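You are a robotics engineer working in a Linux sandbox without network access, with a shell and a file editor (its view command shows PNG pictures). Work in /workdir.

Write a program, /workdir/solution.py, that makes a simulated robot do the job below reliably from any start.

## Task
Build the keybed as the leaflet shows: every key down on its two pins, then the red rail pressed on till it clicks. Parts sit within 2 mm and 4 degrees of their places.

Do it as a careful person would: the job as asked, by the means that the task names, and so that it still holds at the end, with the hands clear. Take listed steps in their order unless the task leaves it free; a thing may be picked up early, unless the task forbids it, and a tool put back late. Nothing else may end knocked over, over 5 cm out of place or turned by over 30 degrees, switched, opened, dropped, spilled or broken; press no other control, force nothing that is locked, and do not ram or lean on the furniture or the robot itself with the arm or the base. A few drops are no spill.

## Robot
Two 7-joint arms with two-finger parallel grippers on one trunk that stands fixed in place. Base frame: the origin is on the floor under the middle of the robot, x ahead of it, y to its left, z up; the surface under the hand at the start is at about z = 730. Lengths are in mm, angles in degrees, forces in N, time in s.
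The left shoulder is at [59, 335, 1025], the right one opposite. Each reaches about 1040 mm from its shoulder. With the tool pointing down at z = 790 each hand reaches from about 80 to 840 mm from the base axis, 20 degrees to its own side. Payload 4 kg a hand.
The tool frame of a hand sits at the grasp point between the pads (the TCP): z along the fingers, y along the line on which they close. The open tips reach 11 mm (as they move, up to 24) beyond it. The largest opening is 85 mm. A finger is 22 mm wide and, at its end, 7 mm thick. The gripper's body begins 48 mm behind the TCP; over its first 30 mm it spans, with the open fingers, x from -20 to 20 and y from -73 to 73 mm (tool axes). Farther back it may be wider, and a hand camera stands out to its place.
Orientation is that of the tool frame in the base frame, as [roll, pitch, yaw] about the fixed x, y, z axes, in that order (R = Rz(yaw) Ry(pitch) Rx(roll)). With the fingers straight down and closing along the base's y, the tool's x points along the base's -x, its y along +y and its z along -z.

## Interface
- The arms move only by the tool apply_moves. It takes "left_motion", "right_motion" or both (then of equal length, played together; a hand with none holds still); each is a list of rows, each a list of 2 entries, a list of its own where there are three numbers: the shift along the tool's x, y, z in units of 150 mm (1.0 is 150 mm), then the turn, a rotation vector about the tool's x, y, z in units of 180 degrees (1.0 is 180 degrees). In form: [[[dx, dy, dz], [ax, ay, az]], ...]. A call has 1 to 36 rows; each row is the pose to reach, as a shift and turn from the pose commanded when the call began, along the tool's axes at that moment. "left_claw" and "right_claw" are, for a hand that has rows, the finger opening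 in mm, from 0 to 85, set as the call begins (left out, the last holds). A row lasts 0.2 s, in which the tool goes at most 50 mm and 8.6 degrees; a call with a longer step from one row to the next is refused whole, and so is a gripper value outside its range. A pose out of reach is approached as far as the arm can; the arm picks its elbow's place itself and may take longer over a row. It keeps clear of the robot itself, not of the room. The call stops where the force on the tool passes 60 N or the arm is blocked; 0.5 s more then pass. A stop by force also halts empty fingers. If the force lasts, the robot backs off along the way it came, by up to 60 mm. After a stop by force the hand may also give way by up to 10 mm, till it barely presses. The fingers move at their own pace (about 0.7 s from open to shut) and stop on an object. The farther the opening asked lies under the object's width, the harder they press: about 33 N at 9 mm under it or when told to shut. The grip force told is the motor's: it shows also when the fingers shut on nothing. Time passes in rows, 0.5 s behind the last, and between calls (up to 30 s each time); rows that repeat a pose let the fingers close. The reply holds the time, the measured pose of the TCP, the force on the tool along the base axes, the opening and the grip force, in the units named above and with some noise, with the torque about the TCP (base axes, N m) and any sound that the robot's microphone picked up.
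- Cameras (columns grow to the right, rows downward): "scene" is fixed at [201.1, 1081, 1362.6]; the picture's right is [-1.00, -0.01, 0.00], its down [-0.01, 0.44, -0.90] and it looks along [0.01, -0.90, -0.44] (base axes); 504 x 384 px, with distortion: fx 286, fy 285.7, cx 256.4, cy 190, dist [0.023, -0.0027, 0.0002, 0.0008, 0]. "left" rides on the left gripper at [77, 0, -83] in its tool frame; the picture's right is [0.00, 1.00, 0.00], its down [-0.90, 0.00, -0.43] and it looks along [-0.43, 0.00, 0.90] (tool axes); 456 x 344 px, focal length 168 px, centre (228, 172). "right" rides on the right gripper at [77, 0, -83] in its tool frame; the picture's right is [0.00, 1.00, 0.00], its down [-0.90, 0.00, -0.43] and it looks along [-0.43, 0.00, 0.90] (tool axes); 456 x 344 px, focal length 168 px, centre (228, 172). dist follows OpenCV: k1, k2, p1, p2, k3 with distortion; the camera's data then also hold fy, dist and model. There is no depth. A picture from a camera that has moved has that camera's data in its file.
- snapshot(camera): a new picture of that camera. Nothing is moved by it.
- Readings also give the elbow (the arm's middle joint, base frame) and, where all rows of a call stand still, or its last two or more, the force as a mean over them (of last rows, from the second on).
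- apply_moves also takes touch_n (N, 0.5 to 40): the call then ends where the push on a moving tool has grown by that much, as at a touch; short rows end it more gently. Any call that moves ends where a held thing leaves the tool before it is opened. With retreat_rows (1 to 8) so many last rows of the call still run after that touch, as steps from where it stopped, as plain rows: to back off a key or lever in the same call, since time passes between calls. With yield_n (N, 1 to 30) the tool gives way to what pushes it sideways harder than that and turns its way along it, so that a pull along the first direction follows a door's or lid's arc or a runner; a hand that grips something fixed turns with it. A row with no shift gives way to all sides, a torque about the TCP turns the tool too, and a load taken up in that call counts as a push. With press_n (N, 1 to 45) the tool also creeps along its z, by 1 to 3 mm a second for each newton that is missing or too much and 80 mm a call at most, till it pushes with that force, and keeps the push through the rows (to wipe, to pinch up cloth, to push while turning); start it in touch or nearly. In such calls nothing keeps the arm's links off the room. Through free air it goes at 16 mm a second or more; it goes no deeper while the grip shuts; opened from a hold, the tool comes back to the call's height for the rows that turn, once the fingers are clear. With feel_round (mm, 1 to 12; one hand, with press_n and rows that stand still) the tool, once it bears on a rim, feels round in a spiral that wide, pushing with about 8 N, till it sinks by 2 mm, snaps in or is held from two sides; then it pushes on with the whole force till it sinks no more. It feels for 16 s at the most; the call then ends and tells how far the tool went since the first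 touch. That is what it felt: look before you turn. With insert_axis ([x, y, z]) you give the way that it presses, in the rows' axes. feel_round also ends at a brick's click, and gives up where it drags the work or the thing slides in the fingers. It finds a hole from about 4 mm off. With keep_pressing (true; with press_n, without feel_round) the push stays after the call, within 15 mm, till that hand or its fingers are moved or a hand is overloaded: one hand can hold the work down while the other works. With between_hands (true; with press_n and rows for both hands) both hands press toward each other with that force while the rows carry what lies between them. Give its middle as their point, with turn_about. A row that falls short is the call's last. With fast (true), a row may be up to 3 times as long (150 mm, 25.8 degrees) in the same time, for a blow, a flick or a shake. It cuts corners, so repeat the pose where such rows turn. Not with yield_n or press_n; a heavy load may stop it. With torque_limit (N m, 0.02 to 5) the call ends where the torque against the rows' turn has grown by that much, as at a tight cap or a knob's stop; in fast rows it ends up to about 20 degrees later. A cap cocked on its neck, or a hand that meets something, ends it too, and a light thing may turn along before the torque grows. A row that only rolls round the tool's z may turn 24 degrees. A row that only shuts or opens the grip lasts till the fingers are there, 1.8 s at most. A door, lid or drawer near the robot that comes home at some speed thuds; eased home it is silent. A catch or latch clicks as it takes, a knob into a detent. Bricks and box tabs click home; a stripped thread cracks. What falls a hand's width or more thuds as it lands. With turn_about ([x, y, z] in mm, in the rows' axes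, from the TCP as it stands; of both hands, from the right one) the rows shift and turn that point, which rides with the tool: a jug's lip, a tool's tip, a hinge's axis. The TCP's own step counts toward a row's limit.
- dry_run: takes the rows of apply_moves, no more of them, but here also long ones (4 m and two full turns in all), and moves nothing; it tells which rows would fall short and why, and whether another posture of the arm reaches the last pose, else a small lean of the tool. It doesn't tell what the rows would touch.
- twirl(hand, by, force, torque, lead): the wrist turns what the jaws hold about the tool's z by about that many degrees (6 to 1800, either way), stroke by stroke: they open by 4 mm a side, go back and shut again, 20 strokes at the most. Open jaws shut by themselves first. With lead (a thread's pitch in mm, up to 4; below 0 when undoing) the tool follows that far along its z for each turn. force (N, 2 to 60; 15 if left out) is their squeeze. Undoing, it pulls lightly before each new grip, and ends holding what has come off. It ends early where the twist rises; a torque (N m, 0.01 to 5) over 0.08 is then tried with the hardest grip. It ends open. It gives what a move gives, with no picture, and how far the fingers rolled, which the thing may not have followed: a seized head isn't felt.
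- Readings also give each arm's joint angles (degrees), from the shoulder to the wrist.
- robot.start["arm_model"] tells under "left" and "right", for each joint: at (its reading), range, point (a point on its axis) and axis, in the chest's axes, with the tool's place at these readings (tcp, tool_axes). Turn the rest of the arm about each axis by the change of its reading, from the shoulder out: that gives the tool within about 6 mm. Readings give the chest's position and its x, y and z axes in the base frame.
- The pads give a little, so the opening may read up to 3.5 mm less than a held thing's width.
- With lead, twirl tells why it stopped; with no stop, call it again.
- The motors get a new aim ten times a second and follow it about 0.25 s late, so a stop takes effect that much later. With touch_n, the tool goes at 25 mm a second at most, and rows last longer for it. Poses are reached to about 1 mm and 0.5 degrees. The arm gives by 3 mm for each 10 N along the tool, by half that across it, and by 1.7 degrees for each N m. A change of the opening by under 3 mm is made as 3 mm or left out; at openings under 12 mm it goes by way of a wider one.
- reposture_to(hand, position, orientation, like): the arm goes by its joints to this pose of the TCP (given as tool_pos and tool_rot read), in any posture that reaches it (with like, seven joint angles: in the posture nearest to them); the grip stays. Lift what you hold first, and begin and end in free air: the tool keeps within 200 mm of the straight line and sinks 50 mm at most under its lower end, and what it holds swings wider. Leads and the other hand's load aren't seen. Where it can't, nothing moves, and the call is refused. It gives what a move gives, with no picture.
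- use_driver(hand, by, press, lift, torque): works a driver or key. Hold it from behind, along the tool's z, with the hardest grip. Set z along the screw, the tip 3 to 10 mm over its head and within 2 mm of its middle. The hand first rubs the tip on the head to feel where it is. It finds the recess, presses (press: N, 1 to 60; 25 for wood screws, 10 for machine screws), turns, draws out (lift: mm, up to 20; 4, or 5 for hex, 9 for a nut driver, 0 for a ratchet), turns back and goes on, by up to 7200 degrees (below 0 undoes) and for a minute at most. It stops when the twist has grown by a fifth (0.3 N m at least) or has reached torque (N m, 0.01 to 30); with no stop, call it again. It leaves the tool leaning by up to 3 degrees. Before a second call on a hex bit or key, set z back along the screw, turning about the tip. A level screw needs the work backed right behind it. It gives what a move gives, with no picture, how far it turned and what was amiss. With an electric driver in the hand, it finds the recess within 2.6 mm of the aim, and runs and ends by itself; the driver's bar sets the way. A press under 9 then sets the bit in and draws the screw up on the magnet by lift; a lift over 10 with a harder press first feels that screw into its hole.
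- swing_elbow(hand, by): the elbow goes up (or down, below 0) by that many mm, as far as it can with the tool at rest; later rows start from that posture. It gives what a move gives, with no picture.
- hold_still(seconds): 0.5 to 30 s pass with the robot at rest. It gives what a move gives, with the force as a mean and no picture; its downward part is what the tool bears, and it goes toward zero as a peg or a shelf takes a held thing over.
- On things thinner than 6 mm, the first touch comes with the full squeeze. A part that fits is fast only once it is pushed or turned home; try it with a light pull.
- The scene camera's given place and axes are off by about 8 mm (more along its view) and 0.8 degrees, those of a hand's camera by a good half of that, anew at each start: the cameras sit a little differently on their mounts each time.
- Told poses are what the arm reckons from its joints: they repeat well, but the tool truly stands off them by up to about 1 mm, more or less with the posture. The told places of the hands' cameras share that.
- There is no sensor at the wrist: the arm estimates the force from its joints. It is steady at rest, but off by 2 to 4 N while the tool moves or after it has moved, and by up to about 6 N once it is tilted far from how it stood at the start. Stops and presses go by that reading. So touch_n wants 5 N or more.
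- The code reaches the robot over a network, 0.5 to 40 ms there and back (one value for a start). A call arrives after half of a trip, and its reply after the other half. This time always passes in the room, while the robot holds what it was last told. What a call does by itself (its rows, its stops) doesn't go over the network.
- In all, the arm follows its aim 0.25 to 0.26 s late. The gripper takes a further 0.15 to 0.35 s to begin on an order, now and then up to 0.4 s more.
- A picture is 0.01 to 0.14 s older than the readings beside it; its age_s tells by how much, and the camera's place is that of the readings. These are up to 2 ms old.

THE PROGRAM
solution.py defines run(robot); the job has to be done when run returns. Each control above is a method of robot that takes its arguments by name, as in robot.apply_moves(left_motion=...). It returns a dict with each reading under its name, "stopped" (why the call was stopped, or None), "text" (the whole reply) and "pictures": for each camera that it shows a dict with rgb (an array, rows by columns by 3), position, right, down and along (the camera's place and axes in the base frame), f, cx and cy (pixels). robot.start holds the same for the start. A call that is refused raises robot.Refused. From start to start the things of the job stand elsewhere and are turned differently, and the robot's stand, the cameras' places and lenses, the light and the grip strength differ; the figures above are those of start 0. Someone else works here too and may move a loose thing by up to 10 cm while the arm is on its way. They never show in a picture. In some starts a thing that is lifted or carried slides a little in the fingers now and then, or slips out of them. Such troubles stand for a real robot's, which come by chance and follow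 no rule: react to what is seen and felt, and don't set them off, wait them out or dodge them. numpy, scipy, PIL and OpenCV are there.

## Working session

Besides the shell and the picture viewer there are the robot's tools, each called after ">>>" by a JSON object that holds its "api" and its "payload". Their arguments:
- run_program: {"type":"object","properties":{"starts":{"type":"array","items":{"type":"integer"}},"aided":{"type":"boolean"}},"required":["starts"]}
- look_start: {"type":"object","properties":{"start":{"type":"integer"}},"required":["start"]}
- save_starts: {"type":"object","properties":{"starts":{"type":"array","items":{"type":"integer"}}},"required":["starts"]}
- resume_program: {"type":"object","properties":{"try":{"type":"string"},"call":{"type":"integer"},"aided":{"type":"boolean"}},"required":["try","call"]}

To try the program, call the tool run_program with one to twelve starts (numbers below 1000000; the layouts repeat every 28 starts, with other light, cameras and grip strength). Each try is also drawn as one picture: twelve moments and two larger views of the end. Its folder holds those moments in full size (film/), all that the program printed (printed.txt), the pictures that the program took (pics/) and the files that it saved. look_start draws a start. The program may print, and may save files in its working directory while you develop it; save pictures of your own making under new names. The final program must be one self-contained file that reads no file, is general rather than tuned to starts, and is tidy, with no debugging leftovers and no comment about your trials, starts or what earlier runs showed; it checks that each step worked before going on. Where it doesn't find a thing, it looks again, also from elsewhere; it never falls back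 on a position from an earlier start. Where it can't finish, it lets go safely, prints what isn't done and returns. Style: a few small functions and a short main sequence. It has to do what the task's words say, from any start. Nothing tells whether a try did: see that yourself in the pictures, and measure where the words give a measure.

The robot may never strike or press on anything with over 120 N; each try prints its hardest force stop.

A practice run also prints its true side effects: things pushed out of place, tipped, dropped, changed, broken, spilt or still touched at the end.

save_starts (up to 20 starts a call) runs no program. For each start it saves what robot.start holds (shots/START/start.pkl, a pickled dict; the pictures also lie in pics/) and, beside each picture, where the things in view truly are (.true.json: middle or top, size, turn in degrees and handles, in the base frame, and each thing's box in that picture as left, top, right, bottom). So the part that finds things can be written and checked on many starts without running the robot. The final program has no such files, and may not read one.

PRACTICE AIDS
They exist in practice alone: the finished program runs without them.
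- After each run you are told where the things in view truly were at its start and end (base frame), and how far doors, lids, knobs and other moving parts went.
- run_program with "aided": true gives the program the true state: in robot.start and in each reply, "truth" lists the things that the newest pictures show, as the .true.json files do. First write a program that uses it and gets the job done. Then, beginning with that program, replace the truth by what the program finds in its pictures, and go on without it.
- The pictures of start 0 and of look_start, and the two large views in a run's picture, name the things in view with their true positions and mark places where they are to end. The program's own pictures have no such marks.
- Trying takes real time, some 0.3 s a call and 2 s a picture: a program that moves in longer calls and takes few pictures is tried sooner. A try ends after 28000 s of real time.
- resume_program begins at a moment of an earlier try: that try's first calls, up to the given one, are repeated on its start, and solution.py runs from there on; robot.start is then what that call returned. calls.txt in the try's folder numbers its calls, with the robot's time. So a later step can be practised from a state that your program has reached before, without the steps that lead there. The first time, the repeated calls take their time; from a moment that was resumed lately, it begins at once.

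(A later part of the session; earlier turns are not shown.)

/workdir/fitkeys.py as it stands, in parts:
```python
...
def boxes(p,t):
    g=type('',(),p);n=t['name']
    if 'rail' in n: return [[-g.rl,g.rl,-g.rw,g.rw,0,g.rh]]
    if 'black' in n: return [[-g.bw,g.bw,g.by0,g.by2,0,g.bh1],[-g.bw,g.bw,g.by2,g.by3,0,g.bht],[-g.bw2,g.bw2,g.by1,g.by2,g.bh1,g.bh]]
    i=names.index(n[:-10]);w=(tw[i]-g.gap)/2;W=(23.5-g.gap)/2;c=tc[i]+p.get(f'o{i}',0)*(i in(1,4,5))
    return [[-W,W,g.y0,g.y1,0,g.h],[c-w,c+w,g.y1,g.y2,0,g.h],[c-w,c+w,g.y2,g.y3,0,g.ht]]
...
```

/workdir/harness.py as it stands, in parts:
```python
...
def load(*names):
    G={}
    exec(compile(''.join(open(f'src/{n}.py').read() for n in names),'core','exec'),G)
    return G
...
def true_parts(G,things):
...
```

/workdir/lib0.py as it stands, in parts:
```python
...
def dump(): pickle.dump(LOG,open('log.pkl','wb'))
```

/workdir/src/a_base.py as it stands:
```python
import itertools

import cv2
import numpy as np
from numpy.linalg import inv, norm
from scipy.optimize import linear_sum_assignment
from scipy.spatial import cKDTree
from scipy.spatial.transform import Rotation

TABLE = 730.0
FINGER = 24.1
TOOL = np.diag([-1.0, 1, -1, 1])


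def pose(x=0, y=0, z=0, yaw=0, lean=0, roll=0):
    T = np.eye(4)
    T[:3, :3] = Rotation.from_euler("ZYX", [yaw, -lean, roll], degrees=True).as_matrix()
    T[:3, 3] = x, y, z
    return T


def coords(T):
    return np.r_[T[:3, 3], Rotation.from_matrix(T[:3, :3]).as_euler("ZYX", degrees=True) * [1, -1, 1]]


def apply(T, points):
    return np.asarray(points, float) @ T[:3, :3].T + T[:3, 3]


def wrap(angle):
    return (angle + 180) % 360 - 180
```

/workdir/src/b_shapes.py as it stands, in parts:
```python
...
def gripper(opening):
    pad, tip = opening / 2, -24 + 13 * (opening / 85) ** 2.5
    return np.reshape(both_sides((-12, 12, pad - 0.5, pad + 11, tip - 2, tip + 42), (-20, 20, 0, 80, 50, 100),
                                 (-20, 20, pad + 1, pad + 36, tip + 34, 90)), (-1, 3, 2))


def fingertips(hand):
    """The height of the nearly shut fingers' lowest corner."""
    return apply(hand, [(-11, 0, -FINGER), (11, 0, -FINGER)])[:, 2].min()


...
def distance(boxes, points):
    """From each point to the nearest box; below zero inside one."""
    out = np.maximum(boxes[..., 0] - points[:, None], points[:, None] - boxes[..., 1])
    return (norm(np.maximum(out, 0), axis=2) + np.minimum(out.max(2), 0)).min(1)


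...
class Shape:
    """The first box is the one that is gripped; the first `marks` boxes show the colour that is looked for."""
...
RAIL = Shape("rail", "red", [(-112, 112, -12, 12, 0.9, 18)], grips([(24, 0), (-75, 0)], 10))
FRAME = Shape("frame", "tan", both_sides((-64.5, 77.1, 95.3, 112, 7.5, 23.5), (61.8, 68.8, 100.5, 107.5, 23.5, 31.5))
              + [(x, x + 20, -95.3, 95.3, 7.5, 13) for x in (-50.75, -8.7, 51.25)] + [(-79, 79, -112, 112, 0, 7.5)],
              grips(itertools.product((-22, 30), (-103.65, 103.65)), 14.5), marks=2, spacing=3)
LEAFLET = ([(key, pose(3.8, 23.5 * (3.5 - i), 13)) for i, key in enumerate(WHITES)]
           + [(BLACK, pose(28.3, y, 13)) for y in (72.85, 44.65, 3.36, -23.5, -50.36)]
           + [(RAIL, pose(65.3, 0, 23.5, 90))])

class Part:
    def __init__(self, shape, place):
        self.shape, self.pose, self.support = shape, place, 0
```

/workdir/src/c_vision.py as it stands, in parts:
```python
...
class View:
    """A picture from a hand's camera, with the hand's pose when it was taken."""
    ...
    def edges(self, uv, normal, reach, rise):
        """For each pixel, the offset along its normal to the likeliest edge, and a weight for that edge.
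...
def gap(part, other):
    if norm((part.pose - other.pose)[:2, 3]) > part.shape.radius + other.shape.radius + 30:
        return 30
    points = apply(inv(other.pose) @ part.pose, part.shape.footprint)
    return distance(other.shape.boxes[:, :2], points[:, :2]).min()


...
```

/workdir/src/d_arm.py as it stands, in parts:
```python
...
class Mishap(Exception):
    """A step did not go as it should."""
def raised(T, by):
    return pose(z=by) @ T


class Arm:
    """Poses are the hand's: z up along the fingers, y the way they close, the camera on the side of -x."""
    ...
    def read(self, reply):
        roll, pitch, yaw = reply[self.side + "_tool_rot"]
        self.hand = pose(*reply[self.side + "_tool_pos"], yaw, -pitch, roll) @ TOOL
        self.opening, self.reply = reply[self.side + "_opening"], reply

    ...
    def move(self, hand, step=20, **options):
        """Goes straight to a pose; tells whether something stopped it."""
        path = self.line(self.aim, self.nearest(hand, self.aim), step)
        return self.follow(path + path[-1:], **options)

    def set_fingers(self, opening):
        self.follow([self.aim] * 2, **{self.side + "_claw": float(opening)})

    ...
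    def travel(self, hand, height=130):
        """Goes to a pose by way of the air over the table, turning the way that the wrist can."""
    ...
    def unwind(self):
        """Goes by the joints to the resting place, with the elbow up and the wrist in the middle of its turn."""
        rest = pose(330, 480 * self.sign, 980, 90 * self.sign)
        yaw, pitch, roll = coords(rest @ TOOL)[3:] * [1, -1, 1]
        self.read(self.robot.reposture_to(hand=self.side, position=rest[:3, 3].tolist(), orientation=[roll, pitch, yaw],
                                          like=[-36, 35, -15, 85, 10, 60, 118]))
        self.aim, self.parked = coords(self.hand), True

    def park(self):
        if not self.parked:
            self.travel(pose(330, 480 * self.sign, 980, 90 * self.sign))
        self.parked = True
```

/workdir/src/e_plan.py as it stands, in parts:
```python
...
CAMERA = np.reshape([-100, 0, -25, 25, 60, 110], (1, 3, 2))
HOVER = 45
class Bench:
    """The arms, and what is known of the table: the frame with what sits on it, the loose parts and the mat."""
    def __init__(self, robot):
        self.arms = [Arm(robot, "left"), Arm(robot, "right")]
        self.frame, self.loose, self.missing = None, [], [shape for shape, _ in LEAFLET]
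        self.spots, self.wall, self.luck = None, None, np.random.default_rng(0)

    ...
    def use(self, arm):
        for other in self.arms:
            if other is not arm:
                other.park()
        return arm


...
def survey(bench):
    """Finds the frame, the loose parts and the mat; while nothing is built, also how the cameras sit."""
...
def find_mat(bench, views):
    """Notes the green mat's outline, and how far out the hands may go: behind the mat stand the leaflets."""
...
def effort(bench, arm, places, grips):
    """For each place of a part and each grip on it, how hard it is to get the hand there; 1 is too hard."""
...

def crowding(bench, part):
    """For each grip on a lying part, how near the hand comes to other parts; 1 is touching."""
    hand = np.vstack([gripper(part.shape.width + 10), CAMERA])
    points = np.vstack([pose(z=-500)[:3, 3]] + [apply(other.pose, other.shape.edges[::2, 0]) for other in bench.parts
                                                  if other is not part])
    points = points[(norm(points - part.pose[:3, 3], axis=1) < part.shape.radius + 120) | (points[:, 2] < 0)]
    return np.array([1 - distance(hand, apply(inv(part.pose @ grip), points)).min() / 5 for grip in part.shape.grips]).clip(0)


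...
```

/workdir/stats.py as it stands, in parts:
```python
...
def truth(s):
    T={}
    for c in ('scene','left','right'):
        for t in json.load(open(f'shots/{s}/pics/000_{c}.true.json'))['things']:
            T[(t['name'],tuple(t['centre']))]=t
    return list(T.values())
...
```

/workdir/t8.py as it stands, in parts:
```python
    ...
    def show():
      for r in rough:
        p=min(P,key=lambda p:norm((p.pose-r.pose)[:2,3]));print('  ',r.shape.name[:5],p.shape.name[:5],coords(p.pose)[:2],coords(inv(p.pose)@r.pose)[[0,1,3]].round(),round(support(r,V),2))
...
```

```bash
cd /workdir; python - <<'E'
s=open('src/e_plan.py').read()
i=s.index('def crowding')
s=s[:i]+'''def crowding(bench, part, grips):
    """For each grip on a lying part, how near the hand comes to other parts; 1 is touching."""
    hand = np.vstack([gripper(part.shape.width + 10), CAMERA])
    points = np.vstack([apply(other.pose, other.shape.edges[::2, 0]) for other in bench.parts if other is not part]
                       + [[0, 0, 0]])
    away = norm(points - part.pose[:3, 3], axis=1)
    points = points[away <= max(away.min(), part.shape.radius + 100)]
    return np.array([1 - distance(hand, apply(inv(part.pose @ grip), points)).min() / 5 for grip in grips]).clip(0)


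def price(effort):
    return effort ** 2 + 10 * (effort > 1)


def awkwardness(grips):
    return 2 * (1 - grips[:, 2, 2]) + 4 * abs(grips[:, 2, 1])


def best_carry(bench, part, goals, grips, extra=0):
    """The cheapest way to bring a part to one of the goals: its price, the arm, the grip and the goal."""
    each = price(crowding(bench, part, grips)) + awkwardness(grips) + bench.luck.uniform(0, bench.doubt, len(grips))
    table = np.array([price(effort(bench, arm, part.pose[None], grips)) + price(effort(bench, arm, goals, grips))
                      for arm in bench.arms]) + each + np.reshape(extra, (-1, 1))
    arm, goal, grip = np.unravel_index(table.argmin(), table.shape)
    return table.min(), bench.arms[arm], grips[grip], goals[goal]


def onward(bench, shape, places, goal):
    """For each place, the price of carrying a part from there to the goal."""
    return np.min([price(effort(bench, arm, places, shape.grips)) + price(effort(bench, arm, goal[None], shape.grips))
                   + awkwardness(shape.grips) for arm in bench.arms], axis=(0, 2))


def free_places(bench, part, others):
    """Poses on the mat in which the part lies clear of the others."""
    taken = cKDTree(np.vstack([apply(other.pose, other.shape.footprint)[:, :2] for other in others if other is not part]))
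    spots = [(x, y) for x in range(340, 800, 25) for y in range(-500, 501, 25)
             if cv2.pointPolygonTest(bench.mat, (x, y), True) > 40]
    places = np.array([pose(x, y, TABLE, yaw) for x, y in spots for yaw in range(0, 360, 20)])
    points = part.shape.footprint[::9, :2] @ places[:, :2, :2].transpose(0, 2, 1) + places[:, None, :2, 3]
    places = places[taken.query(points, distance_upper_bound=20)[0].min(1) > 16]
    return bench.luck.permutation(places)[:600]


def frame_shift(bench):
    """The least slide of the frame that brings every seat within reach, and the parts that lie in its way."""
    frame = bench.frame
    shifts = np.array([pose(-x, y) for x in range(0, 201, 10) for y in range(-100, 101, 20)])
    hardest = np.max([np.min([effort(bench, arm, shifts @ frame.pose @ seat, shape.grips) for arm in bench.arms], axis=(0, 2))
                      for shape, seat in LEAFLET], axis=0)
    plans = []
    for i in np.argsort(norm(shifts[:, :2, 3], axis=1) + 1000 * (hardest - 0.85).clip(0))[:12]:
        swept = [Part(FRAME, pose(*shifts[i, :2, 3] * share) @ frame.pose) for share in (0.3, 0.65, 1)]
        blocking = [part for part in bench.loose if any(gap(part, ghost) < 5 for ghost in swept)]
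        if not shifts[i, :2, 3].any():
            return [], []
        plans.append((norm(shifts[i, :2, 3]) + 1000 * max(hardest[i] - 0.85, 0) + 20 * len(blocking), swept, blocking))
    return min(plans, key=lambda plan: plan[0])[1:]
'''
s=s.replace("self.spots, self.wall, self.luck = None, None, np.random.default_rng(0)","self.mat, self.wall, self.luck, self.doubt = None, None, np.random.default_rng(0), 0")
open('src/e_plan.py','w').write(s)
s=open('src/b_shapes.py').read()
s=s.replace('''class Part:''','''def carrying(frame, shape, seat):
    """The frame's shape with one more part on it."""
    corners = apply(seat, shape.boxes.transpose(0, 2, 1))
    return Shape(frame.name, frame.colour, np.vstack([frame.boxes, np.sort(corners, axis=1).transpose(0, 2, 1)]),
                 frame.grips, marks=2, spacing=3)


class Part:''')
open('src/b_shapes.py','w').write(s)
E
cat > src/f_job.py <<'E'


# ---------------------------------------------------------------- handling

HELD = (5, 0.6, 2, 0.5, 3, 0.5)
SLIDES = np.array([pose(x, 0, z, 0, lean) for x in np.arange(-12, 12.1, 1.5) for z in (-4, -2, 0, 2)
                   for lean in range(-15, 16, 3)])


def sight(bench, view, part):
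    """Sees anew where a lying part is."""
    if refine(part, [view], bench.parts).support < 0.25:
        raise Mishap(f"the {part.shape.name} is not where it was")


def take(bench, arm, part, grip):
    """Shuts the fingers on a lying part."""
    bench.use(arm).set_fingers(45)
    arm.travel(raised(part.pose @ grip, HOVER))
    sight(bench, arm.look(), part)
    arm.set_fingers(part.shape.width + 10)
    arm.move(raised(part.pose @ grip, 22))
    if arm.move(part.pose @ grip, step=4, touch_n=8):
        raise Mishap(f"the fingers came down on something beside the {part.shape.name}")
    arm.set_fingers(0)
    arm.load = part, grip, part.pose
    check_load(arm)


def check_load(arm):
    part = arm.load[0]
    if abs(arm.opening - part.shape.width) > 1.5:
        raise Mishap(f"the {part.shape.name} is not in the fingers")


def let_go(arm, room):
    arm.set_fingers(arm.opening + room)
    arm.load = None
    arm.move(raised(pose(*arm.aim), 25), step=8)


def lay(arm, place):
    """Lays the held part on the table."""
    part, grip, _ = arm.load
    arm.travel(raised(place @ grip, 25))
    check_load(arm)
    arm.move(raised(place @ grip, -1), step=3, touch_n=6)
    part.pose = place
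    let_go(arm, 10)


def lay_aside(bench, part, goal, keep_free=()):
    """Moves a part to a free place, from which it can be carried to its goal."""
    places = free_places(bench, part, bench.parts + list(keep_free))
    if not len(places):
        raise Mishap("the mat has no free place")
    extra = onward(bench, part.shape, places, goal) + norm((places - part.pose)[:, :2, 3], axis=1) / 1000
    grips = np.vstack([part.shape.grips @ pose(z=-FINGER) @ pose(roll=roll) @ pose(z=FINGER) for roll in (0, 7, -7, 14, -14)])
    _, arm, grip, place = best_carry(bench, part, places, grips, extra)
    take(bench, arm, part, grip)
    lay(arm, place)


def bring_frame_near(bench):
    """Slides the empty frame toward the robot, if some of its seats are out of reach."""
    for _ in range(4):
        swept, blocking = frame_shift(bench)
        if not swept:
            return
        goal = swept[-1].pose
        for part in blocking:
            lay_aside(bench, part, goal @ next(seat for shape, seat in LEAFLET if shape is part.shape), swept)
        _, arm, grip, _ = best_carry(bench, bench.frame, goal[None], FRAME.grips)
        take(bench, arm, bench.frame, grip)
        arm.move(pose(*(goal - bench.frame.pose)[:2, 3]) @ pose(*arm.aim), step=4, touch_n=25)
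        bench.frame.pose = arm.hand @ inv(grip)
        bench.frame.pose = pose(*bench.frame.pose[:2, 3], TABLE, coords(bench.frame.pose)[3])
        let_go(arm, 10)
        arm.set_fingers(45)
        arm.move(raised(pose(*arm.aim), 25))
        sight(bench, arm.look(), bench.frame)


def fetch(bench, shape, seat):
    """Takes up a part of this shape, in a grip that also serves at its seat."""
    for _ in range(3):
        goal = bench.frame.pose @ seat
        parts = [part for part in bench.loose if part.shape is shape]
        if not parts:
            raise Mishap(f"no {shape.name} is to be seen")
        plans = [(best_carry(bench, Part(shape, part.pose @ pose(yaw=turn)), goal[None], shape.grips, part), part, turn)
                 for part in parts for turn in (0, 180)[:1 + (shape is RAIL)]]
        (cost, arm, grip, _), part, turn = min(plans, key=lambda plan: plan[0][0])
        part.pose = part.pose @ pose(yaw=turn)
        if cost < 2:
            take(bench, arm, part, grip)
            return arm
        lay_aside(bench, part, goal)
    raise Mishap(f"the {shape.name} cannot be brought to its seat")


def watch(bench, arm, seat):
    """Sees the frame and the held part in one picture; gives the part's pose from its seat."""
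    check_load(arm)
    part, grip, origin = arm.load
    view, part.pose = arm.look(), arm.hand @ inv(grip)
    refine(part, [view], bench.parts, SLIDES, HELD)
    arm.load = part, inv(part.pose) @ arm.hand, origin
    sight(bench, view, bench.frame)
    return inv(bench.frame.pose @ seat) @ part.pose


def set_on(bench, arm, seat):
    """Lowers the held part till both pins are in it and the fingers are just above its neighbours."""
    shape = arm.load[0].shape
    ends = [(x, 0, 0) for x in (shape.boxes[:, 0].min(), shape.boxes[:, 0].max())]
    arm.travel(raised(bench.frame.pose @ seat @ arm.load[1], 32))
    for _ in range(4):
        watch(bench, arm, seat)
        hand = bench.frame.pose @ seat @ arm.load[1]
        arm.move(raised(hand, 20), step=5)
        arm.move(raised(hand, max(0, TABLE + 31 - fingertips(hand))), step=1.5, touch_n=6)
        if apply(watch(bench, arm, seat), ends)[:, 2].max() < 9.5:
            return
        arm.move(raised(hand, 32), step=5)
    raise Mishap(f"the {shape.name} does not go onto its pins")


def press(arm, spot, lean, force):
    """Presses on a spot with the shut fingertips; gives how high above the spot they stopped."""
    hand = spot @ lean
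    hand = raised(hand, spot[2, 3] - fingertips(hand))
    arm.move(raised(hand, 20))
    arm.set_fingers(0)
    arm.move(raised(hand, -4 - force / 3), step=1.5, touch_n=force)
    height, heard = fingertips(arm.hand) - spot[2, 3], arm.reply["text"]
    arm.move(raised(hand, 20))
    return height, heard


def install(bench, shape, seat):
    arm = fetch(bench, shape, seat)
    set_on(bench, arm, seat)
    part, grip, _ = arm.load
    let_go(arm, 5)
    part.pose = bench.frame.pose @ seat
    x, y = apply(grip, (0, 0, -FINGER))[:2]
    lean = pose(0, 0, 0, *coords(grip)[3:5]) @ pose(z=FINGER)
    height, heard = press(arm, part.pose @ pose(x, y, shape.boxes[:, 2].max()), lean, 35 if shape is RAIL else 6)
    if abs(height) > 1.5:
        raise Mishap(f"the {shape.name} stands {height:.1f} mm off")
    bench.loose.remove(part)
    bench.missing.remove(shape)
    bench.frame.shape = carrying(bench.frame.shape, shape, seat)


def recover(bench):
    """Lays down what is held, and clears the hands."""
    for arm in bench.arms:
        if arm.load and arm.opening > 5 and arm.load[0] is not bench.frame:
            lay(arm, arm.load[2])
        elif arm.load:
            let_go(arm, 10)
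        arm.park()


def persist(bench, step, *details):
    """Does a step; after a mishap it looks over the table again and tries anew."""
    for bench.doubt in (0, 0.3, 0.6, 1):
        try:
            if bench.doubt or not bench.frame:
                recover(bench)
                survey(bench)
            return step(bench, *details)
        except Mishap as mishap:
            print("Trying again:", mishap)
    raise Mishap("too many mishaps")


def run(robot):
    bench = Bench(robot)
    for arm in bench.arms:
        arm.unwind()
    try:
        persist(bench, bring_frame_near)
        for shape, seat in LEAFLET:
            persist(bench, install, shape, seat)
    except Mishap:
        print("Not done:", ", ".join(shape.name for shape in bench.missing))
    recover(bench)
E
python - <<'E'
s=open('/workdir/src/f_job.py').read()
s=s.replace('''        plans = [(best_carry(bench, Part(shape, part.pose @ pose(yaw=turn)), goal[None], shape.grips, part), part, turn)
                 for part in parts for turn in (0, 180)[:1 + (shape is RAIL)]]
        (cost, arm, grip, _), part, turn = min(plans, key=lambda plan: plan[0][0])
        part.pose = part.pose @ pose(yaw=turn)
''','''        plans = []
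        for part in parts * (1 + (shape is RAIL)):
            part.pose = part.pose @ pose(yaw=180 * (shape is RAIL))
            plans.append((*best_carry(bench, part, goal[None], shape.grips), part, part.pose))
        cost, arm, grip, _, part, part.pose = min(plans, key=lambda plan: plan[0])
''')
open('/workdir/src/f_job.py','w').write(s)
E
cat > src/z_debug.py <<'E'


# ======== DEBUG
import pickle, time, sys, traceback
LOG = []
CALLS = [0]
def _log(*a):
    with open("log.txt", "a") as f:
        print(f"[{CALLS[0]}]", *a, file=f)
def _r(x, n=1):
    return np.round(np.asarray(x, float), n).tolist()
_look = Arm.look
def look(self):
    reply = self.robot.snapshot(camera=self.side)
    pic = reply["pictures"][self.side]
    v = View(self, pic)
    v.n = len(LOG)
    LOG.append(dict(side=self.side, hand=self.hand, eye=self.eye, opening=self.opening, pic=pic, truth=reply.get("truth"), call=CALLS[0], fits=[]))
    return v
Arm.look = look
_follow = Arm.follow
def follow(self, path, **o):
    r = _follow(self, path, **o)
    e = coords(inv(pose(*path[-1])) @ self.hand)
    snd = [l for l in self.reply["text"].split("\n") if "sound" in l.lower() or "click" in l or "thud" in l]
    if r or snd or o or abs(e).max() > 1:
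        _log("  follow", self.side, _r(path[-1]), o, "err", _r(e), "stop", self.reply["stopped"], "F", self.reply[self.side + "_contact_force"], "open", self.opening, snd, self.reply[self.side + "_joint angles"] if abs(e).max() > 1 and not self.reply["stopped"] else "")
    return r
Arm.follow = follow
_refine = refine
def refine(part, views, others, *a, **k):
    before = part.pose
    r = _refine(part, views, others, *a, **k)
    if len(views) == 1:
        LOG[views[0].n]["fits"].append(dict(name=part.shape.name, boxes=part.shape.boxes, before=before, pose=part.pose, support=part.support, held=len(a) > 0,
                                            others=[(p.shape.name, p.pose) for p in others if p is not part]))
        _log("  refine view", views[0].n, part.shape.name, "moved", _r(coords(inv(before) @ part.pose)), "at", _r(coords(part.pose)), "support", _r(part.support, 2))
    return r
def _wrap(name, show):
    f = globals()[name]
    def g(*a, **k):
        t = time.process_time()
        if name in ("take", "lay", "install", "lay_aside"):
            _log(name, show(a, None))
        r = f(*a, **k)
        if name not in ("take", "lay", "install", "lay_aside"):
            _log(name, show(a, r), f"{time.process_time() - t:.0f}s")
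        return r
    globals()[name] = g
_wrap("survey", lambda a, r: "wall %.0f " % a[0].wall + " ".join(f"{p.shape.name[:2]}{_r(coords(p.pose)[[0, 1, 3]], 0)}{p.support:.2f}" for p in a[0].parts) + str([_r(coords(m.eye)) for m in a[0].arms]))
_wrap("take", lambda a, r: f"{a[1].side} {a[2].shape.name} at {_r(coords(a[2].pose))} grip {_r(coords(a[3]))}")
_wrap("lay", lambda a, r: _r(coords(a[1])))
_wrap("install", lambda a, r: a[1].name)
_wrap("lay_aside", lambda a, r: a[1].shape.name)
_wrap("watch", lambda a, r: _r(coords(r)))
_wrap("press", lambda a, r: _r(r[0]) if isinstance(r, tuple) else r)
_wrap("frame_shift", lambda a, r: (_r(coords(r[0][-1].pose)) if r[0] else None, [p.shape.name for p in r[1]]))
_init = Mishap.__init__
def _mi(self, *a):
    _init(self, *a)
    _log("MISHAP", *a)
Mishap.__init__ = _mi
class _Robot:
    def __init__(self, robot):
        self._r = robot
    def __getattr__(self, n):
        v = getattr(self._r, n)
        if n in ("apply_moves", "snapshot", "reposture_to", "hold_still", "swing_elbow", "dry_run"):
            def g(**k):
                CALLS[0] += 1
                return v(**k)
            return g
        return v
_run = run
def run(robot):
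    try:
        _run(_Robot(robot))
    except Exception:
        _log(traceback.format_exc())
        print(traceback.format_exc()[-600:])
    pickle.dump(LOG, open("log.pkl", "wb"))
E
cat > build.sh <<'E'
cd /workdir
cat src/a_base.py src/b_shapes.py src/c_vision.py src/d_arm.py src/e_plan.py src/f_job.py > final.py
if [ "$1" = final ]; then cp final.py solution.py; else cat final.py src/z_debug.py > solution.py; fi
python -c "import ast;ast.parse(open('solution.py').read())"
E
sh build.sh
cat > t12.py <<'E'
from harness import *
G=load('a_base','b_shapes','c_vision','d_arm','e_plan','f_job');globals().update(G)
class Rob: pass
def bench_of(s):
    r=Rob();r.start=pickle.load(open(f'shots/{s}/start.pkl','rb'))
    b=Bench(r);P=true_parts(G,truth(s));b.frame=[p for p in P if p.shape is FRAME][0];b.loose=[p for p in P if p.shape is not FRAME]
    V=[View(a,r.start['pictures'][a.side]) for a in b.arms]
    find_mat(b,V+V)
    return b
if __name__=='__main__':
  for s in range(int(sys.argv[1]),28,2):
    b=bench_of(s);t=time.time();sw,bl=frame_shift(b)
    if sw: 
        c,arm,grip,_=best_carry(b,b.frame,sw[-1].pose[None],FRAME.grips)
        print(s,coords(b.frame.pose).round(),(sw[-1].pose-b.frame.pose)[:2,3],[p.shape.name for p in bl],round(c,2),arm.side,coords(grip).round(),f'{time.time()-t:.0f}s')
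E
(python t12.py 0 > a0.txt & python t12.py 1 > a1.txt; wait); sort -n a0.txt a1.txt
```

```text
5 [ 729. -181.  730.    1.   -0.    0.] [-40.   0.] ['F key'] 0.0 right [ -22. -104.   39.  180.   -0.    0.] 1s
9 [ 731. -160.  730.    1.   -0.    0.] [-40.   0.] ['B key'] 0.0 right [ -22. -104.   39.  180.   -0.    0.] 1s
11 [711.  -4. 730.  -3.  -0.   0.] [-10.   0.] [] 0.01 left [-24. 104.  39.   0.   5.   0.] 1s
18 [737. -13. 730.  10.  -0.   0.] [-20.   0.] [] 0.03 left [-24. 104.  39.   0.   5.   0.] 0s
20 [693. -35. 730.   2.  -0.   0.] [-10.   0.] [] 0.0 right [ -22. -104.   39.    0.   -0.    0.] 1s
22 [ 721. -158.  730.   10.   -0.    0.] [-30.  60.] ['black key'] 0.01 right [ -24. -104.   39.  180.   -5.    0.] 1s
24 [733.  36. 730.  -7.  -0.   0.] [-20.   0.] [] 0.03 left [-26. 104.  40. 180. -10.   0.] 1s
27 [ 764. -244.  730.  -84.   -0.    0.] [-100.    0.] ['black key', 'G key', 'B key'] 0.0 right [ -22. -104.   39.    0.   -0.    0.] 0s
```

>>> {"api": "run_program", "payload": {"starts": [0], "aided": true}}

```text
start 0: the program ran to its end; ended at 1031 s after 558 calls; force stops 0; side effects: none; picture: runs/011_start0/film.png
truly, at the start (base frame, mm): keybed frame middle [656.0, 8.0, 747.0], turned -86.0 degrees; low c piano key middle [475.0, -10.0, 738.0], turned -84.0 degrees; black piano key middle [529.0, 271.0, 744.0], turned -87.0 degrees; d piano key middle [602.0, 310.0, 738.0], turned -92.0 degrees; black piano key middle [621.0, -304.0, 744.0], turned -107.0 degrees; e piano key middle [482.0, -78.0, 738.0], turned 90.0 degrees; f piano key middle [477.0, 35.0, 738.0], turned -90.0 degrees; black piano key middle [630.0, 178.0, 744.0], turned -78.0 degrees; g piano key middle [419.0, -197.0, 738.0], turned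 -141.0 degrees; black piano key middle [755.0, 246.0, 744.0], turned 59.0 degrees; a piano key middle [434.0, 210.0, 738.0], turned -6.0 degrees; black piano key middle [488.0, 355.0, 744.0], turned -35.0 degrees; b piano key middle [464.0, -292.0, 738.0], turned -87.0 degrees; high c piano key middle [467.0, 97.0, 738.0], turned -97.0 degrees; key rail middle [631.0, -215.0, 739.0], turned -1.0 degrees; bent model leg middle [566.0, 435.0, 769.0], turned -70.0 degrees
truly, at the end (base frame, mm): keybed frame middle [656.0, 8.0, 747.0], turned -87.0 degrees; low c piano key middle [654.0, 90.0, 751.0], turned -87.0 degrees; black piano key middle [680.0, 54.0, 757.0], turned -87.0 degrees; d piano key middle [655.0, 66.0, 751.0], turned -86.0 degrees; black piano key middle [684.0, 13.0, 757.0], turned -87.0 degrees; e piano key middle [656.0, 43.0, 751.0], turned -87.0 degrees; f piano key middle [658.0, 20.0, 751.0], turned -86.0 degrees; black piano key middle [679.0, 82.0, 757.0], turned -87.0 degrees; g piano key middle [660.0, -3.0, 751.0], turned -87.0 degrees; black piano key middle [687.0, -41.0, 757.0], turned -86.0 degrees; a piano key middle [661.0, -27.0, 751.0], turned -87.0 degrees; black piano key middle [685.0, -14.0, 757.0], turned -87.0 degrees; b piano key middle [663.0, -51.0, 751.0], turned -86.0 degrees; high c piano key middle [664.0, -74.0, 751.0], turned -86.0 degrees; key rail middle [720.0, 12.0, 765.0], turned -87.0 degrees; claw arm middle [455.0, 451.0, 759.0], turned -75.0 degrees
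truly, parts that move: brown mailer front wall turns from 90 (shut) to 0 (open) degrees: 0 at the start, 0 to 0 on the way, 0 at the end; brown mailer left back ear turns from 90 (shut) to 0 (open) degrees: 0 at the start, 0 to 0 on the way, 0 at the end; brown mailer left lid wing turns from 90 (shut) to 0 (open) degrees: 0 at the start, 0 to 0 on the way, 0 at the end; brown mailer left inner wall turns from 90 (shut) to 0 (open) degrees: -0 at the start, -0 to -0 on the way, -0 at the end; brown mailer left front ear turns from 90 (shut) to 0 (open) degrees: -0 at the start, -0 to -0 on the way, -0 at the end
Trying again: the C3 key does not go onto its pins
Trying again: the rail stands 1.6 mm off
Trying again: no rail is to be seen
Trying again: no rail is to be seen
Trying again: no rail is to be seen
Not done: rail
```

```bash
cd /workdir; grep -v "follow.*_claw" runs/011_start0/log.txt | cut -c1-260 | head -75; echo ...; grep -v "follow.*_claw" runs/011_start0/log.txt | cut -c1-300 | tail -42
```

```text
[24]   follow right [562.1, -389.3, 900.0, -15.9, -10.6, 0.0] {} err [0.2, 1.9, -0.8, 0.1, -0.2, -0.2] stop None F [-0.3, -1.7, 1.0] open 85.1 [] [-27.3, 48.1, -40.2, 72.9, 25.6, 79.3, 151.8]
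[26]   follow right [556.7, -153.4, 900.0, -12.3, -9.5, 0.0] {} err [-0.9, 1.6, 0.5, 0.2, -0.1, -0.0] stop None F [-1.2, -0.3, -1.3] open 85.1 [] [-2.6, 49.2, -40.9, 70.5, 24.0, 77.6, 131.9]
[30]   follow right [701.3, -63.5, 900.0, -88.4, -1.4, 0.0] {} err [-1.3, -0.8, 0.4, 0.2, 0.2, -0.1] stop None F [-1.4, 0.0, 0.4] open 85.1 [] [17.9, 65.4, -22.5, 25.3, 19.2, 90.5, 64.5]
[43] survey wall 795 fr[655.0, 8.0, 4.0]0.66 ra[631.0, -215.0, 179.0]0.57 C4[467.0, 97.0, -7.0]0.71 F [477.0, 34.0, -0.0]0.69 C3[475.0, -10.0, 6.0]0.68 E [482.0, -78.0, 180.0]0.65 D [602.0, 309.0, -2.0]0.63 A [433.0, 210.0, 84.0]0.67 B [464.0, -292.0, 3.0]0.61
[43] frame_shift (None, []) 0s
[43] install C3 key
[43] take left C3 key at [475.4, -10.1, 729.9, 5.8, -0.0, 0.0] grip [0.0, 4.7, 35.1, 0.0, -0.0, 0.0]
[47]   refine view 20 C3 key moved [-0.1, 0.3, 0.0, -0.1, 0.0, 0.0] at [475.3, -9.8, 729.9, 5.7, -0.0, 0.0] support 0.78
[50]   follow left [474.8, -5.2, 765.0, 5.7, -0.0, 0.0] {'touch_n': 8} err [-0.3, -0.2, 0.2, 0.1, -0.1, -0.0] stop None F [1.0, 0.3, 0.2] open 23.1 [] 
[53]   refine view 21 C3 key moved [-0.8, 0.0, -0.5, 0.0, 1.2, 0.0] at [653.2, 89.5, 775.2, 3.6, 1.1, -0.1] support 0.61
[53]   refine view 21 frame moved [-0.1, 0.2, -0.0, 0.0, -0.0, 0.0] at [655.3, 7.9, 730.1, 3.5, -0.0, -0.0] support 0.74
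[53] watch [-0.9, -0.6, 32.2, 0.1, 1.1, -0.1] 0s
[55]   follow left [655.4, 95.0, 785.3, 3.5, -1.2, -0.0] {'touch_n': 6} err [1.2, -0.5, 5.8, 0.2, 1.0, -0.1] stop stopped in row 10 (left hand): the force on the tool changed by as much as was asked; the commanded pose now lies on the row's line, as far along 
[56]   refine view 22 C3 key moved [1.5, 0.0, 0.1, -0.0, -0.4, -0.0] at [657.6, 90.0, 755.7, 3.7, 0.6, -0.1] support 0.7
[56]   refine view 22 frame moved [0.1, 0.2, 0.0, -0.1, 0.0, -0.0] at [655.4, 8.1, 730.1, 3.5, -0.0, -0.0] support 0.65
[56] watch [3.3, -0.7, 12.7, 0.2, 0.6, -0.1] 0s
[58]   refine view 23 C3 key moved [-1.5, -0.0, -0.1, 0.1, 0.6, 0.0] at [654.0, 89.7, 774.9, 3.7, 0.2, -0.1] support 0.6
[58]   refine view 23 frame moved [0.0, -0.4, 0.0, -0.1, -0.0, -0.0] at [655.5, 7.7, 730.1, 3.4, -0.0, -0.0] support 0.74
[58] watch [-0.4, -0.4, 31.9, 0.3, 0.2, -0.1] 0s
[60]   follow left [655.7, 94.8, 785.4, 3.3, -1.4, -0.0] {'touch_n': 6} err [0.4, -0.4, 6.2, -0.0, 0.6, 0.1] stop stopped in row 10 (left hand): the force on the tool changed by as much as was asked; the commanded pose now lies on the row's line, as far along 
[61]   refine view 24 C3 key moved [0.2, 0.0, 0.6, -0.0, 0.5, -0.0] at [655.4, 89.8, 756.7, 3.4, 1.1, -0.0] support 0.62
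[61]   refine view 24 frame moved [-0.3, 0.1, 0.0, 0.0, 0.0, -0.0] at [655.2, 7.8, 730.1, 3.4, -0.0, -0.0] support 0.62
[61] watch [1.4, -0.5, 13.6, -0.1, 1.1, 0.0] 0s
[63]   refine view 25 C3 key moved [-0.0, -0.0, -0.7, 0.1, -0.2, 0.0] at [654.9, 89.7, 775.6, 3.4, 0.4, 0.1] support 0.61
[63]   refine view 25 frame moved [-0.1, -0.1, 0.0, 0.1, -0.0, -0.0] at [655.1, 7.7, 730.1, 3.5, -0.0, -0.0] support 0.74
[63] watch [1.0, -0.4, 32.5, -0.1, 0.4, 0.2] 0s
[65]   follow left [655.3, 94.9, 785.4, 3.4, -1.7, -0.1] {'touch_n': 6} err [-0.7, -0.4, 5.1, -0.1, 0.0, 0.2] stop stopped in row 9 (left hand): the force on the tool changed by as much as was asked; the commanded pose now lies on the row's line, as far along 
[66]   refine view 26 C3 key moved [-0.1, 0.0, 0.2, -0.1, -0.3, -0.0] at [653.3, 89.7, 755.2, 3.4, -0.3, 0.1] support 0.66
[66]   refine view 26 frame moved [0.0, 0.3, -0.0, -0.1, -0.0, 0.0] at [655.1, 8.1, 730.1, 3.5, -0.0, -0.0] support 0.64
[66] watch [-0.7, -0.7, 12.2, -0.1, -0.3, 0.1] 0s
[68]   refine view 27 C3 key moved [0.1, -0.0, -0.2, 0.0, 0.2, 0.0] at [654.3, 90.0, 774.9, 3.4, -0.2, -0.4] support 0.61
[68]   refine view 27 frame moved [0.2, -0.5, 0.0, 0.1, 0.0, -0.0] at [655.3, 7.6, 730.1, 3.5, -0.0, -0.1] support 0.71
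[68] watch [0.2, -0.0, 31.9, -0.1, -0.1, -0.4] 0s
[69]   follow left [655.5, 94.8, 798.6, 3.4, -1.7, -0.0] {} err [1.2, 0.2, -0.4, -0.1, -0.1, -0.4] stop None F [-0.5, -1.0, 0.8] open 12.9 [] [8.1, 64.1, -34.8, 54.1, 31.5, 71.0, 139.7]
[70]   follow left [655.5, 94.8, 785.4, 3.4, -1.7, -0.0] {'touch_n': 6} err [0.9, -0.7, 6.0, 0.1, 0.6, 0.1] stop stopped in row 10 (left hand): the force on the tool changed by as much as was asked; the commanded pose now lies on the row's line, as far along a
[71]   refine view 28 C3 key moved [1.6, 0.0, 0.2, -0.0, -0.1, -0.0] at [657.2, 89.5, 756.1, 3.6, 0.4, 0.1] support 0.7
[71]   refine view 28 frame moved [-0.0, 0.1, -0.0, 0.1, -0.0, 0.0] at [655.3, 7.7, 730.1, 3.6, -0.0, -0.0] support 0.64
[71] watch [3.2, -0.7, 13.0, -0.0, 0.4, 0.1] 0s
[72] MISHAP the C3 key does not go onto its pins
[72] lay [475.3, -9.8, 729.9, 5.7, -0.0, 0.0]
[74]   follow left [474.8, -5.2, 764.2, 5.6, -1.5, 0.0] {'touch_n': 6} err [0.1, 0.3, 1.3, 0.2, 0.2, 0.1] stop None F [0.2, 2.4, 1.5] open 12.9 [] [20.5, 54.3, -32.2, 85.5, 32.7, 50.9, 111.1]
[78]   follow left [570.9, 373.6, 900.0, 13.8, -10.3, -0.0] {} err [0.0, 0.3, -1.2, 0.1, -0.0, -0.0] stop None F [-0.1, -1.5, -0.8] open 22.4 [] [-21.0, 46.0, -30.1, 72.0, 18.7, 77.3, 157.4]
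[118] survey wall 795 fr[655.0, 7.0, 3.0]0.63 ra[631.0, -215.0, -1.0]0.55 F [477.0, 34.0, -0.0]0.71 C3[475.0, -10.0, 6.0]0.69 C4[467.0, 97.0, -7.0]0.67 B [464.0, -292.0, 3.0]0.64 A [433.0, 210.0, 84.0]0.68 E [481.0, -78.0, 180.0]0.62 G [419.0, -198.0, -51.0]0.
[118] install C3 key
[118] take left C3 key at [475.3, -9.7, 730.0, 5.8, -0.0, 0.0] grip [0.0, 4.7, 35.1, 180.0, -0.0, 0.0]
[122]   refine view 49 C3 key moved [0.4, 0.3, 0.0, 0.0, -0.0, -0.0] at [475.6, -9.4, 730.0, 5.8, -0.0, 0.0] support 0.85
[125]   follow left [475.1, -4.7, 765.1, 185.8, 0.0, -0.0] {'touch_n': 8} err [0.4, -0.3, -0.1, -0.2, -0.1, 0.0] stop None F [0.4, -1.9, 0.7] open 22.4 [] 
[128]   refine view 50 C3 key moved [0.7, 0.2, 0.1, 0.2, -0.6, -0.0] at [655.1, 90.4, 774.8, 3.9, -0.6, -0.0] support 0.67
[128]   refine view 50 frame moved [0.0, 0.3, 0.1, 0.0, -0.0, -0.0] at [655.5, 7.8, 730.1, 3.5, -0.0, -0.0] support 0.67
[128] watch [0.8, 0.2, 31.8, 0.4, -0.6, 0.0] 0s
[130]   follow left [653.0, 94.6, 785.2, 183.3, -0.6, 0.0] {'touch_n': 6} err [0.5, -0.4, -0.3, 0.0, 0.1, -0.0] stop None F [-1.0, -1.6, 0.4] open 12.9 [] 
[131]   refine view 51 C3 key moved [-0.3, 0.1, 0.3, -0.1, 0.5, 0.0] at [653.5, 90.6, 750.2, 3.3, 0.4, 0.0] support 0.73
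[131]   refine view 51 frame moved [0.1, -0.1, 0.0, 0.0, -0.0, -0.0] at [655.6, 7.7, 730.2, 3.5, -0.0, -0.0] support 0.58
[131] watch [-0.9, 0.6, 7.1, -0.1, 0.4, 0.0] 0s
[136]   follow left [653.6, 94.5, 778.2, 183.4, -0.1, 0.0] {'touch_n': 6} err [-0.2, 0.4, 5.8, 0.2, 0.0, -0.1] stop stopped in row 18 (left hand): the force on the tool changed by as much as was asked; the commanded pose now lies on the row's line, as far alon
[137] press -0.2 0s
[137] install D key
[137] take left D key at [602.0, 309.2, 730.0, -2.3, 0.0, -0.0] grip [0.0, 0.0, 35.1, 180.0, -0.0, 0.0]
[140]   refine view 52 D key moved [0.0, 0.5, 0.0, 0.2, -0.0, -0.0] at [602.0, 309.7, 730.0, -2.1, 0.0, -0.0] support 0.79
[143]   follow left [602.0, 309.7, 765.1, 177.9, -0.0, 0.0] {'touch_n': 8} err [0.2, -0.7, -0.8, 0.1, 0.1, 0.2] stop None F [-0.1, 1.4, 0.3] open 23.1 [] 
[146]   refine view 53 D key moved [1.2, 0.2, 1.1, 0.0, -0.3, -0.1] at [656.8, 66.5, 776.1, 3.2, -0.3, -0.2] support 0.71
[146]   refine view 53 frame moved [0.3, 0.3, 0.1, -0.0, 0.0, -0.0] at [655.9, 8.0, 730.2, 3.5, -0.0, -0.0] support 0.7
[146] watch [0.7, -0.5, 32.9, -0.2, -0.3, -0.1] 0s
[148]   follow left [654.9, 66.6, 785.1, 183.4, -0.3, -0.0] {'touch_n': 6} err [0.1, -0.2, -0.2, -0.2, -0.2, 0.1] stop None F [-0.4, -0.6, 0.6] open 12.9 [] 
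[149]   refine view 54 D key moved [-1.0, 0.0, -0.1, -0.0, 0.6, -0.0] at [655.2, 67.0, 750.8, 3.2, 0.8, -0.2] support 0.83
[149]   refine view 54 frame moved [-0.1, 0.1, 0.0, -0.0, -0.0, -0.0] at [655.8, 8.1, 730.3, 3.4, -0.0, -0.1] support 0.72
[149] watch [-0.9, 0.0, 7.6, -0.2, 0.8, -0.2] 0s
[154]   follow left [656.1, 66.8, 778.4, 183.4, 0.3, 0.1] {'touch_n': 6} err [-0.5, 0.4, 5.8, -0.0, -0.1, -0.2] stop stopped in row 19 (left hand): the force on the tool changed by as much as was asked; the commanded pose now lies on the row's line, as far alo
[155] press -0.2 0s
[155] install E key
[155] take left E key at [481.5, -78.4, 729.9, 179.7, 0.0, -0.0] grip [-2.1, -4.7, 36.0, 0.0, 5.0, 0.0]
[158]   refine view 55 E key moved [-0.4, -0.6, 0.0, 0.1, -0.0, -0.0] at [481.9, -77.8, 729.9, 179.8, 0.0, -0.0] support 0.78
[161]   follow left [484.0, -73.1, 765.9, 179.8, 5.0, -0.0] {'touch_n': 8} err [0.3, 0.1, -0.2, 0.0, -0.1, -0.1] stop None F [0.0, -1.2, 1.2] open 22.4 [] 
[165]   refine view 56 E key moved [0.4, -0.3, -0.7, 0.0, 0.9, 0.1] at [657.8, 43.4, 774.5, 3.4, 1.0, -0.0] support 0.68
[165]   refine view 56 frame moved [-0.6, -0.4, 0.1, 0.2, -0.0, -0.0] at [655.2, 7.7, 730.3, 3.6, -0.0, -0.1] support 0.72
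...
[401]   refine view 100 frame moved [-0.1, 0.2, 0.0, 0.0, 0.0, 0.0] at [655.2, 7.7, 730.2, 3.6, -0.0, -0.1] support 0.63
[401] watch [-1.7, -0.5, 14.8, 1.2, 0.6, -0.2] 0s
[403]   refine view 101 black key moved [0.5, 0.3, -0.1, -0.8, -1.9, -0.0] at [685.0, -40.9, 776.1, 3.4, -1.5, -0.2] support 0.75
[403]   refine view 101 frame moved [-0.1, 0.0, 0.0, -0.0, -0.0, 0.0] at [655.1, 7.7, 730.2, 3.6, -0.0, -0.0] support 0.62
[403] watch [-1.5, -0.0, 32.9, -0.2, -1.4, -0.2] 0s
[405]   follow left [660.2, -42.1, 787.1, 3.5, 14.3, 0.3] {'touch_n': 6} err [-0.3, 0.2, -0.0, -0.1, -0.2, 0.1] stop None F [1.7, -1.1, 1.2] open 11.9 [] 
[406]   refine view 102 black key moved [-0.8, -0.0, 0.8, 0.0, -2.1, -0.0] at [685.3, -40.7, 749.9, 3.5, -2.4, 0.1] support 0.51
[406]   refine view 102 frame moved [-0.1, 0.0, 0.0, 0.1, 0.0, 0.0] at [655.0, 7.7, 730.2, 3.7, -0.0, -0.0] support 0.59
[406] watch [-1.2, 0.1, 6.6, -0.2, -2.4, 0.1] 0s
[411]   follow left [659.6, -42.0, 791.5, 3.6, 16.5, -0.0] {'touch_n': 6} err [2.0, -0.3, 5.4, -0.0, 0.0, -0.2] stop stopped in row 17 (left hand): the force on the tool changed by as much as was asked; the commanded pose now lies on the row's line, as far along as the tool got F [0.9, -0.8, 2.5] op
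[412] press -0.3 0s
[412] install rail
[412] take left rail at [630.5, -215.1, 730.2, 179.0, -0.0, 0.0] grip [36.0, 0.0, 36.4, 0.0, -30.0, 0.0]
[416]   refine view 103 rail moved [-0.7, -0.4, -0.0, -0.0, 0.0, -0.0] at [631.2, -214.7, 730.2, 178.9, -0.0, 0.0] support 0.73
[419]   follow left [595.1, -214.0, 766.6, 178.9, -30.0, 0.0] {'touch_n': 8} err [0.3, -0.2, -0.3, 0.1, 0.1, -0.3] stop None F [-0.7, -1.2, 1.3] open 33.7 [] 
[422]   refine view 104 rail moved [-0.8, -0.2, -2.5, 0.2, -1.6, 0.1] at [720.4, 11.2, 783.3, 93.8, -1.4, 0.1] support 0.72
[422]   refine view 104 frame moved [0.7, 0.1, -0.0, -0.2, 0.0, 0.0] at [655.7, 7.8, 730.2, 3.5, -0.0, -0.0] support 0.74
[422] watch [-0.7, 0.5, 29.6, 0.2, -1.3, 0.1] 0s
[424]   follow left [718.6, 47.6, 793.5, 93.3, -28.5, -0.0] {'touch_n': 6} err [-1.8, 1.0, 2.9, 0.0, -0.4, -0.1] stop stopped in row 15 (left hand): the force on the tool changed by as much as was asked; the commanded pose now lies on the row's line, as far along as the tool got F [0.4, -1.7, 1.1] o
[425]   refine view 105 rail moved [-1.5, 0.1, 1.9, 0.0, 0.7, 0.0] at [719.9, 9.8, 759.3, 93.6, 0.3, -0.0] support 0.72
[425]   refine view 105 frame moved [-0.1, 0.1, -0.0, 0.0, 0.0, 0.0] at [655.6, 7.9, 730.2, 3.6, -0.0, -0.0] support 0.66
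[425] watch [-2.1, 1.0, 5.6, 0.0, 0.3, -0.0] 0s
[430]   follow left [718.5, 49.7, 782.4, 93.3, -29.2, 0.0] {'touch_n': 35} err [-8.5, -0.9, 15.1, -0.2, -0.3, -0.2] stop None F [-6.4, 2.9, 18.6] open 0.0 [] [3.9, 66.2, -19.9, 51.0, -12.4, 56.9, 82.0]
[431]   follow left [718.5, 49.7, 818.1, 93.3, -29.2, 0.0] {} err [6.8, 1.1, -12.1, 0.1, 0.2, 0.1] stop None F [0.3, -1.7, 0.1] open 0.0 [] [4.3, 65.7, -19.6, 50.7, -12.1, 57.9, 81.1]
[431] press 1.6 0s
[431] MISHAP the rail stands 1.6 mm off
[432]   follow left [330.0, 480.0, 980.0, 90.0, -0.0, 0.0] {} err [-0.3, -1.0, 1.2, -0.1, 0.1, 0.1] stop None F [1.0, -0.4, 0.4] open 0.0 [] [-36.9, 5.1, -8.5, 114.2, 1.0, 60.8, 118.1]
[449]   follow left [408.2, 407.2, 900.0, 92.3, 0.8, 0.0] {} err [-0.5, -0.4, 1.1, 0.1, 0.0, 0.1] stop None F [0.3, -2.2, 1.4] open 0.0 [] [-14.9, 17.8, -3.6, 115.5, 2.6, 46.7, 97.3]
[454]   follow right [551.6, -409.3, 900.0, -15.0, -11.9, 0.0] {} err [0.2, -0.2, -1.2, 0.0, -0.2, 0.2] stop None F [-1.4, 0.6, 2.4] open 0.0 [] [-26.3, 45.9, -31.9, 73.5, 19.5, 78.5, 159.4]
[458]   follow right [710.3, -108.7, 900.0, -13.4, 3.5, 0.0] {} err [-0.0, -1.1, -0.2, -0.1, -0.0, 0.2] stop None F [-1.0, -1.3, 0.4] open 0.0 [] [11.8, 60.7, -27.8, 37.8, 26.2, 82.3, 137.8]
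[473] survey wall 754 fr[655.0, 7.0, 4.0]0.58[[-78.2, -0.9, 84.4, 89.9, 0.3, 154.8], [-74.3, -5.0, 81.4, 90.2, -0.6, 154.7]] 18s
[473] install rail
[473] MISHAP no rail is to be seen
[506]   follow right [758.6, -421.6, 900.0, -175.0, -25.1, 0.0] {} err [0.3, 0.1, 1.2, 0.0, -0.1, -0.0] stop None F [0.4, 0.5, -0.6] open 0.0 [] [-5.3, 44.7, 9.8, 72.7, -21.2, 40.2, 29.3]
[515] survey wall 754 fr[655.0, 8.0, 4.0]0.56[[-78.2, -0.9, 84.4, 89.9, 0.3, 154.8], [-74.3, -5.0, 81.4, 90.2, -0.6, 154.7]] 18s
[515] install rail
[515] MISHAP no rail is to be seen
[552]   follow right [472.6, -289.4, 900.0, -184.0, 0.2, 0.0] {} err [1.1, -0.3, 0.7, -0.3, 0.1, -0.0] stop None F [1.1, -0.6, 1.7] open 0.0 [] [25.9, 25.4, 28.4, 105.9, -14.9, 52.7, 5.0]
[557] survey wall 754 fr[655.0, 7.0, 3.0]0.56[[-78.2, -0.9, 84.4, 89.9, 0.3, 154.8], [-74.3, -5.0, 81.4, 90.2, -0.6, 154.7]] 15s
[557] install rail
[557] MISHAP no rail is to be seen
[557] MISHAP too many mishaps
```

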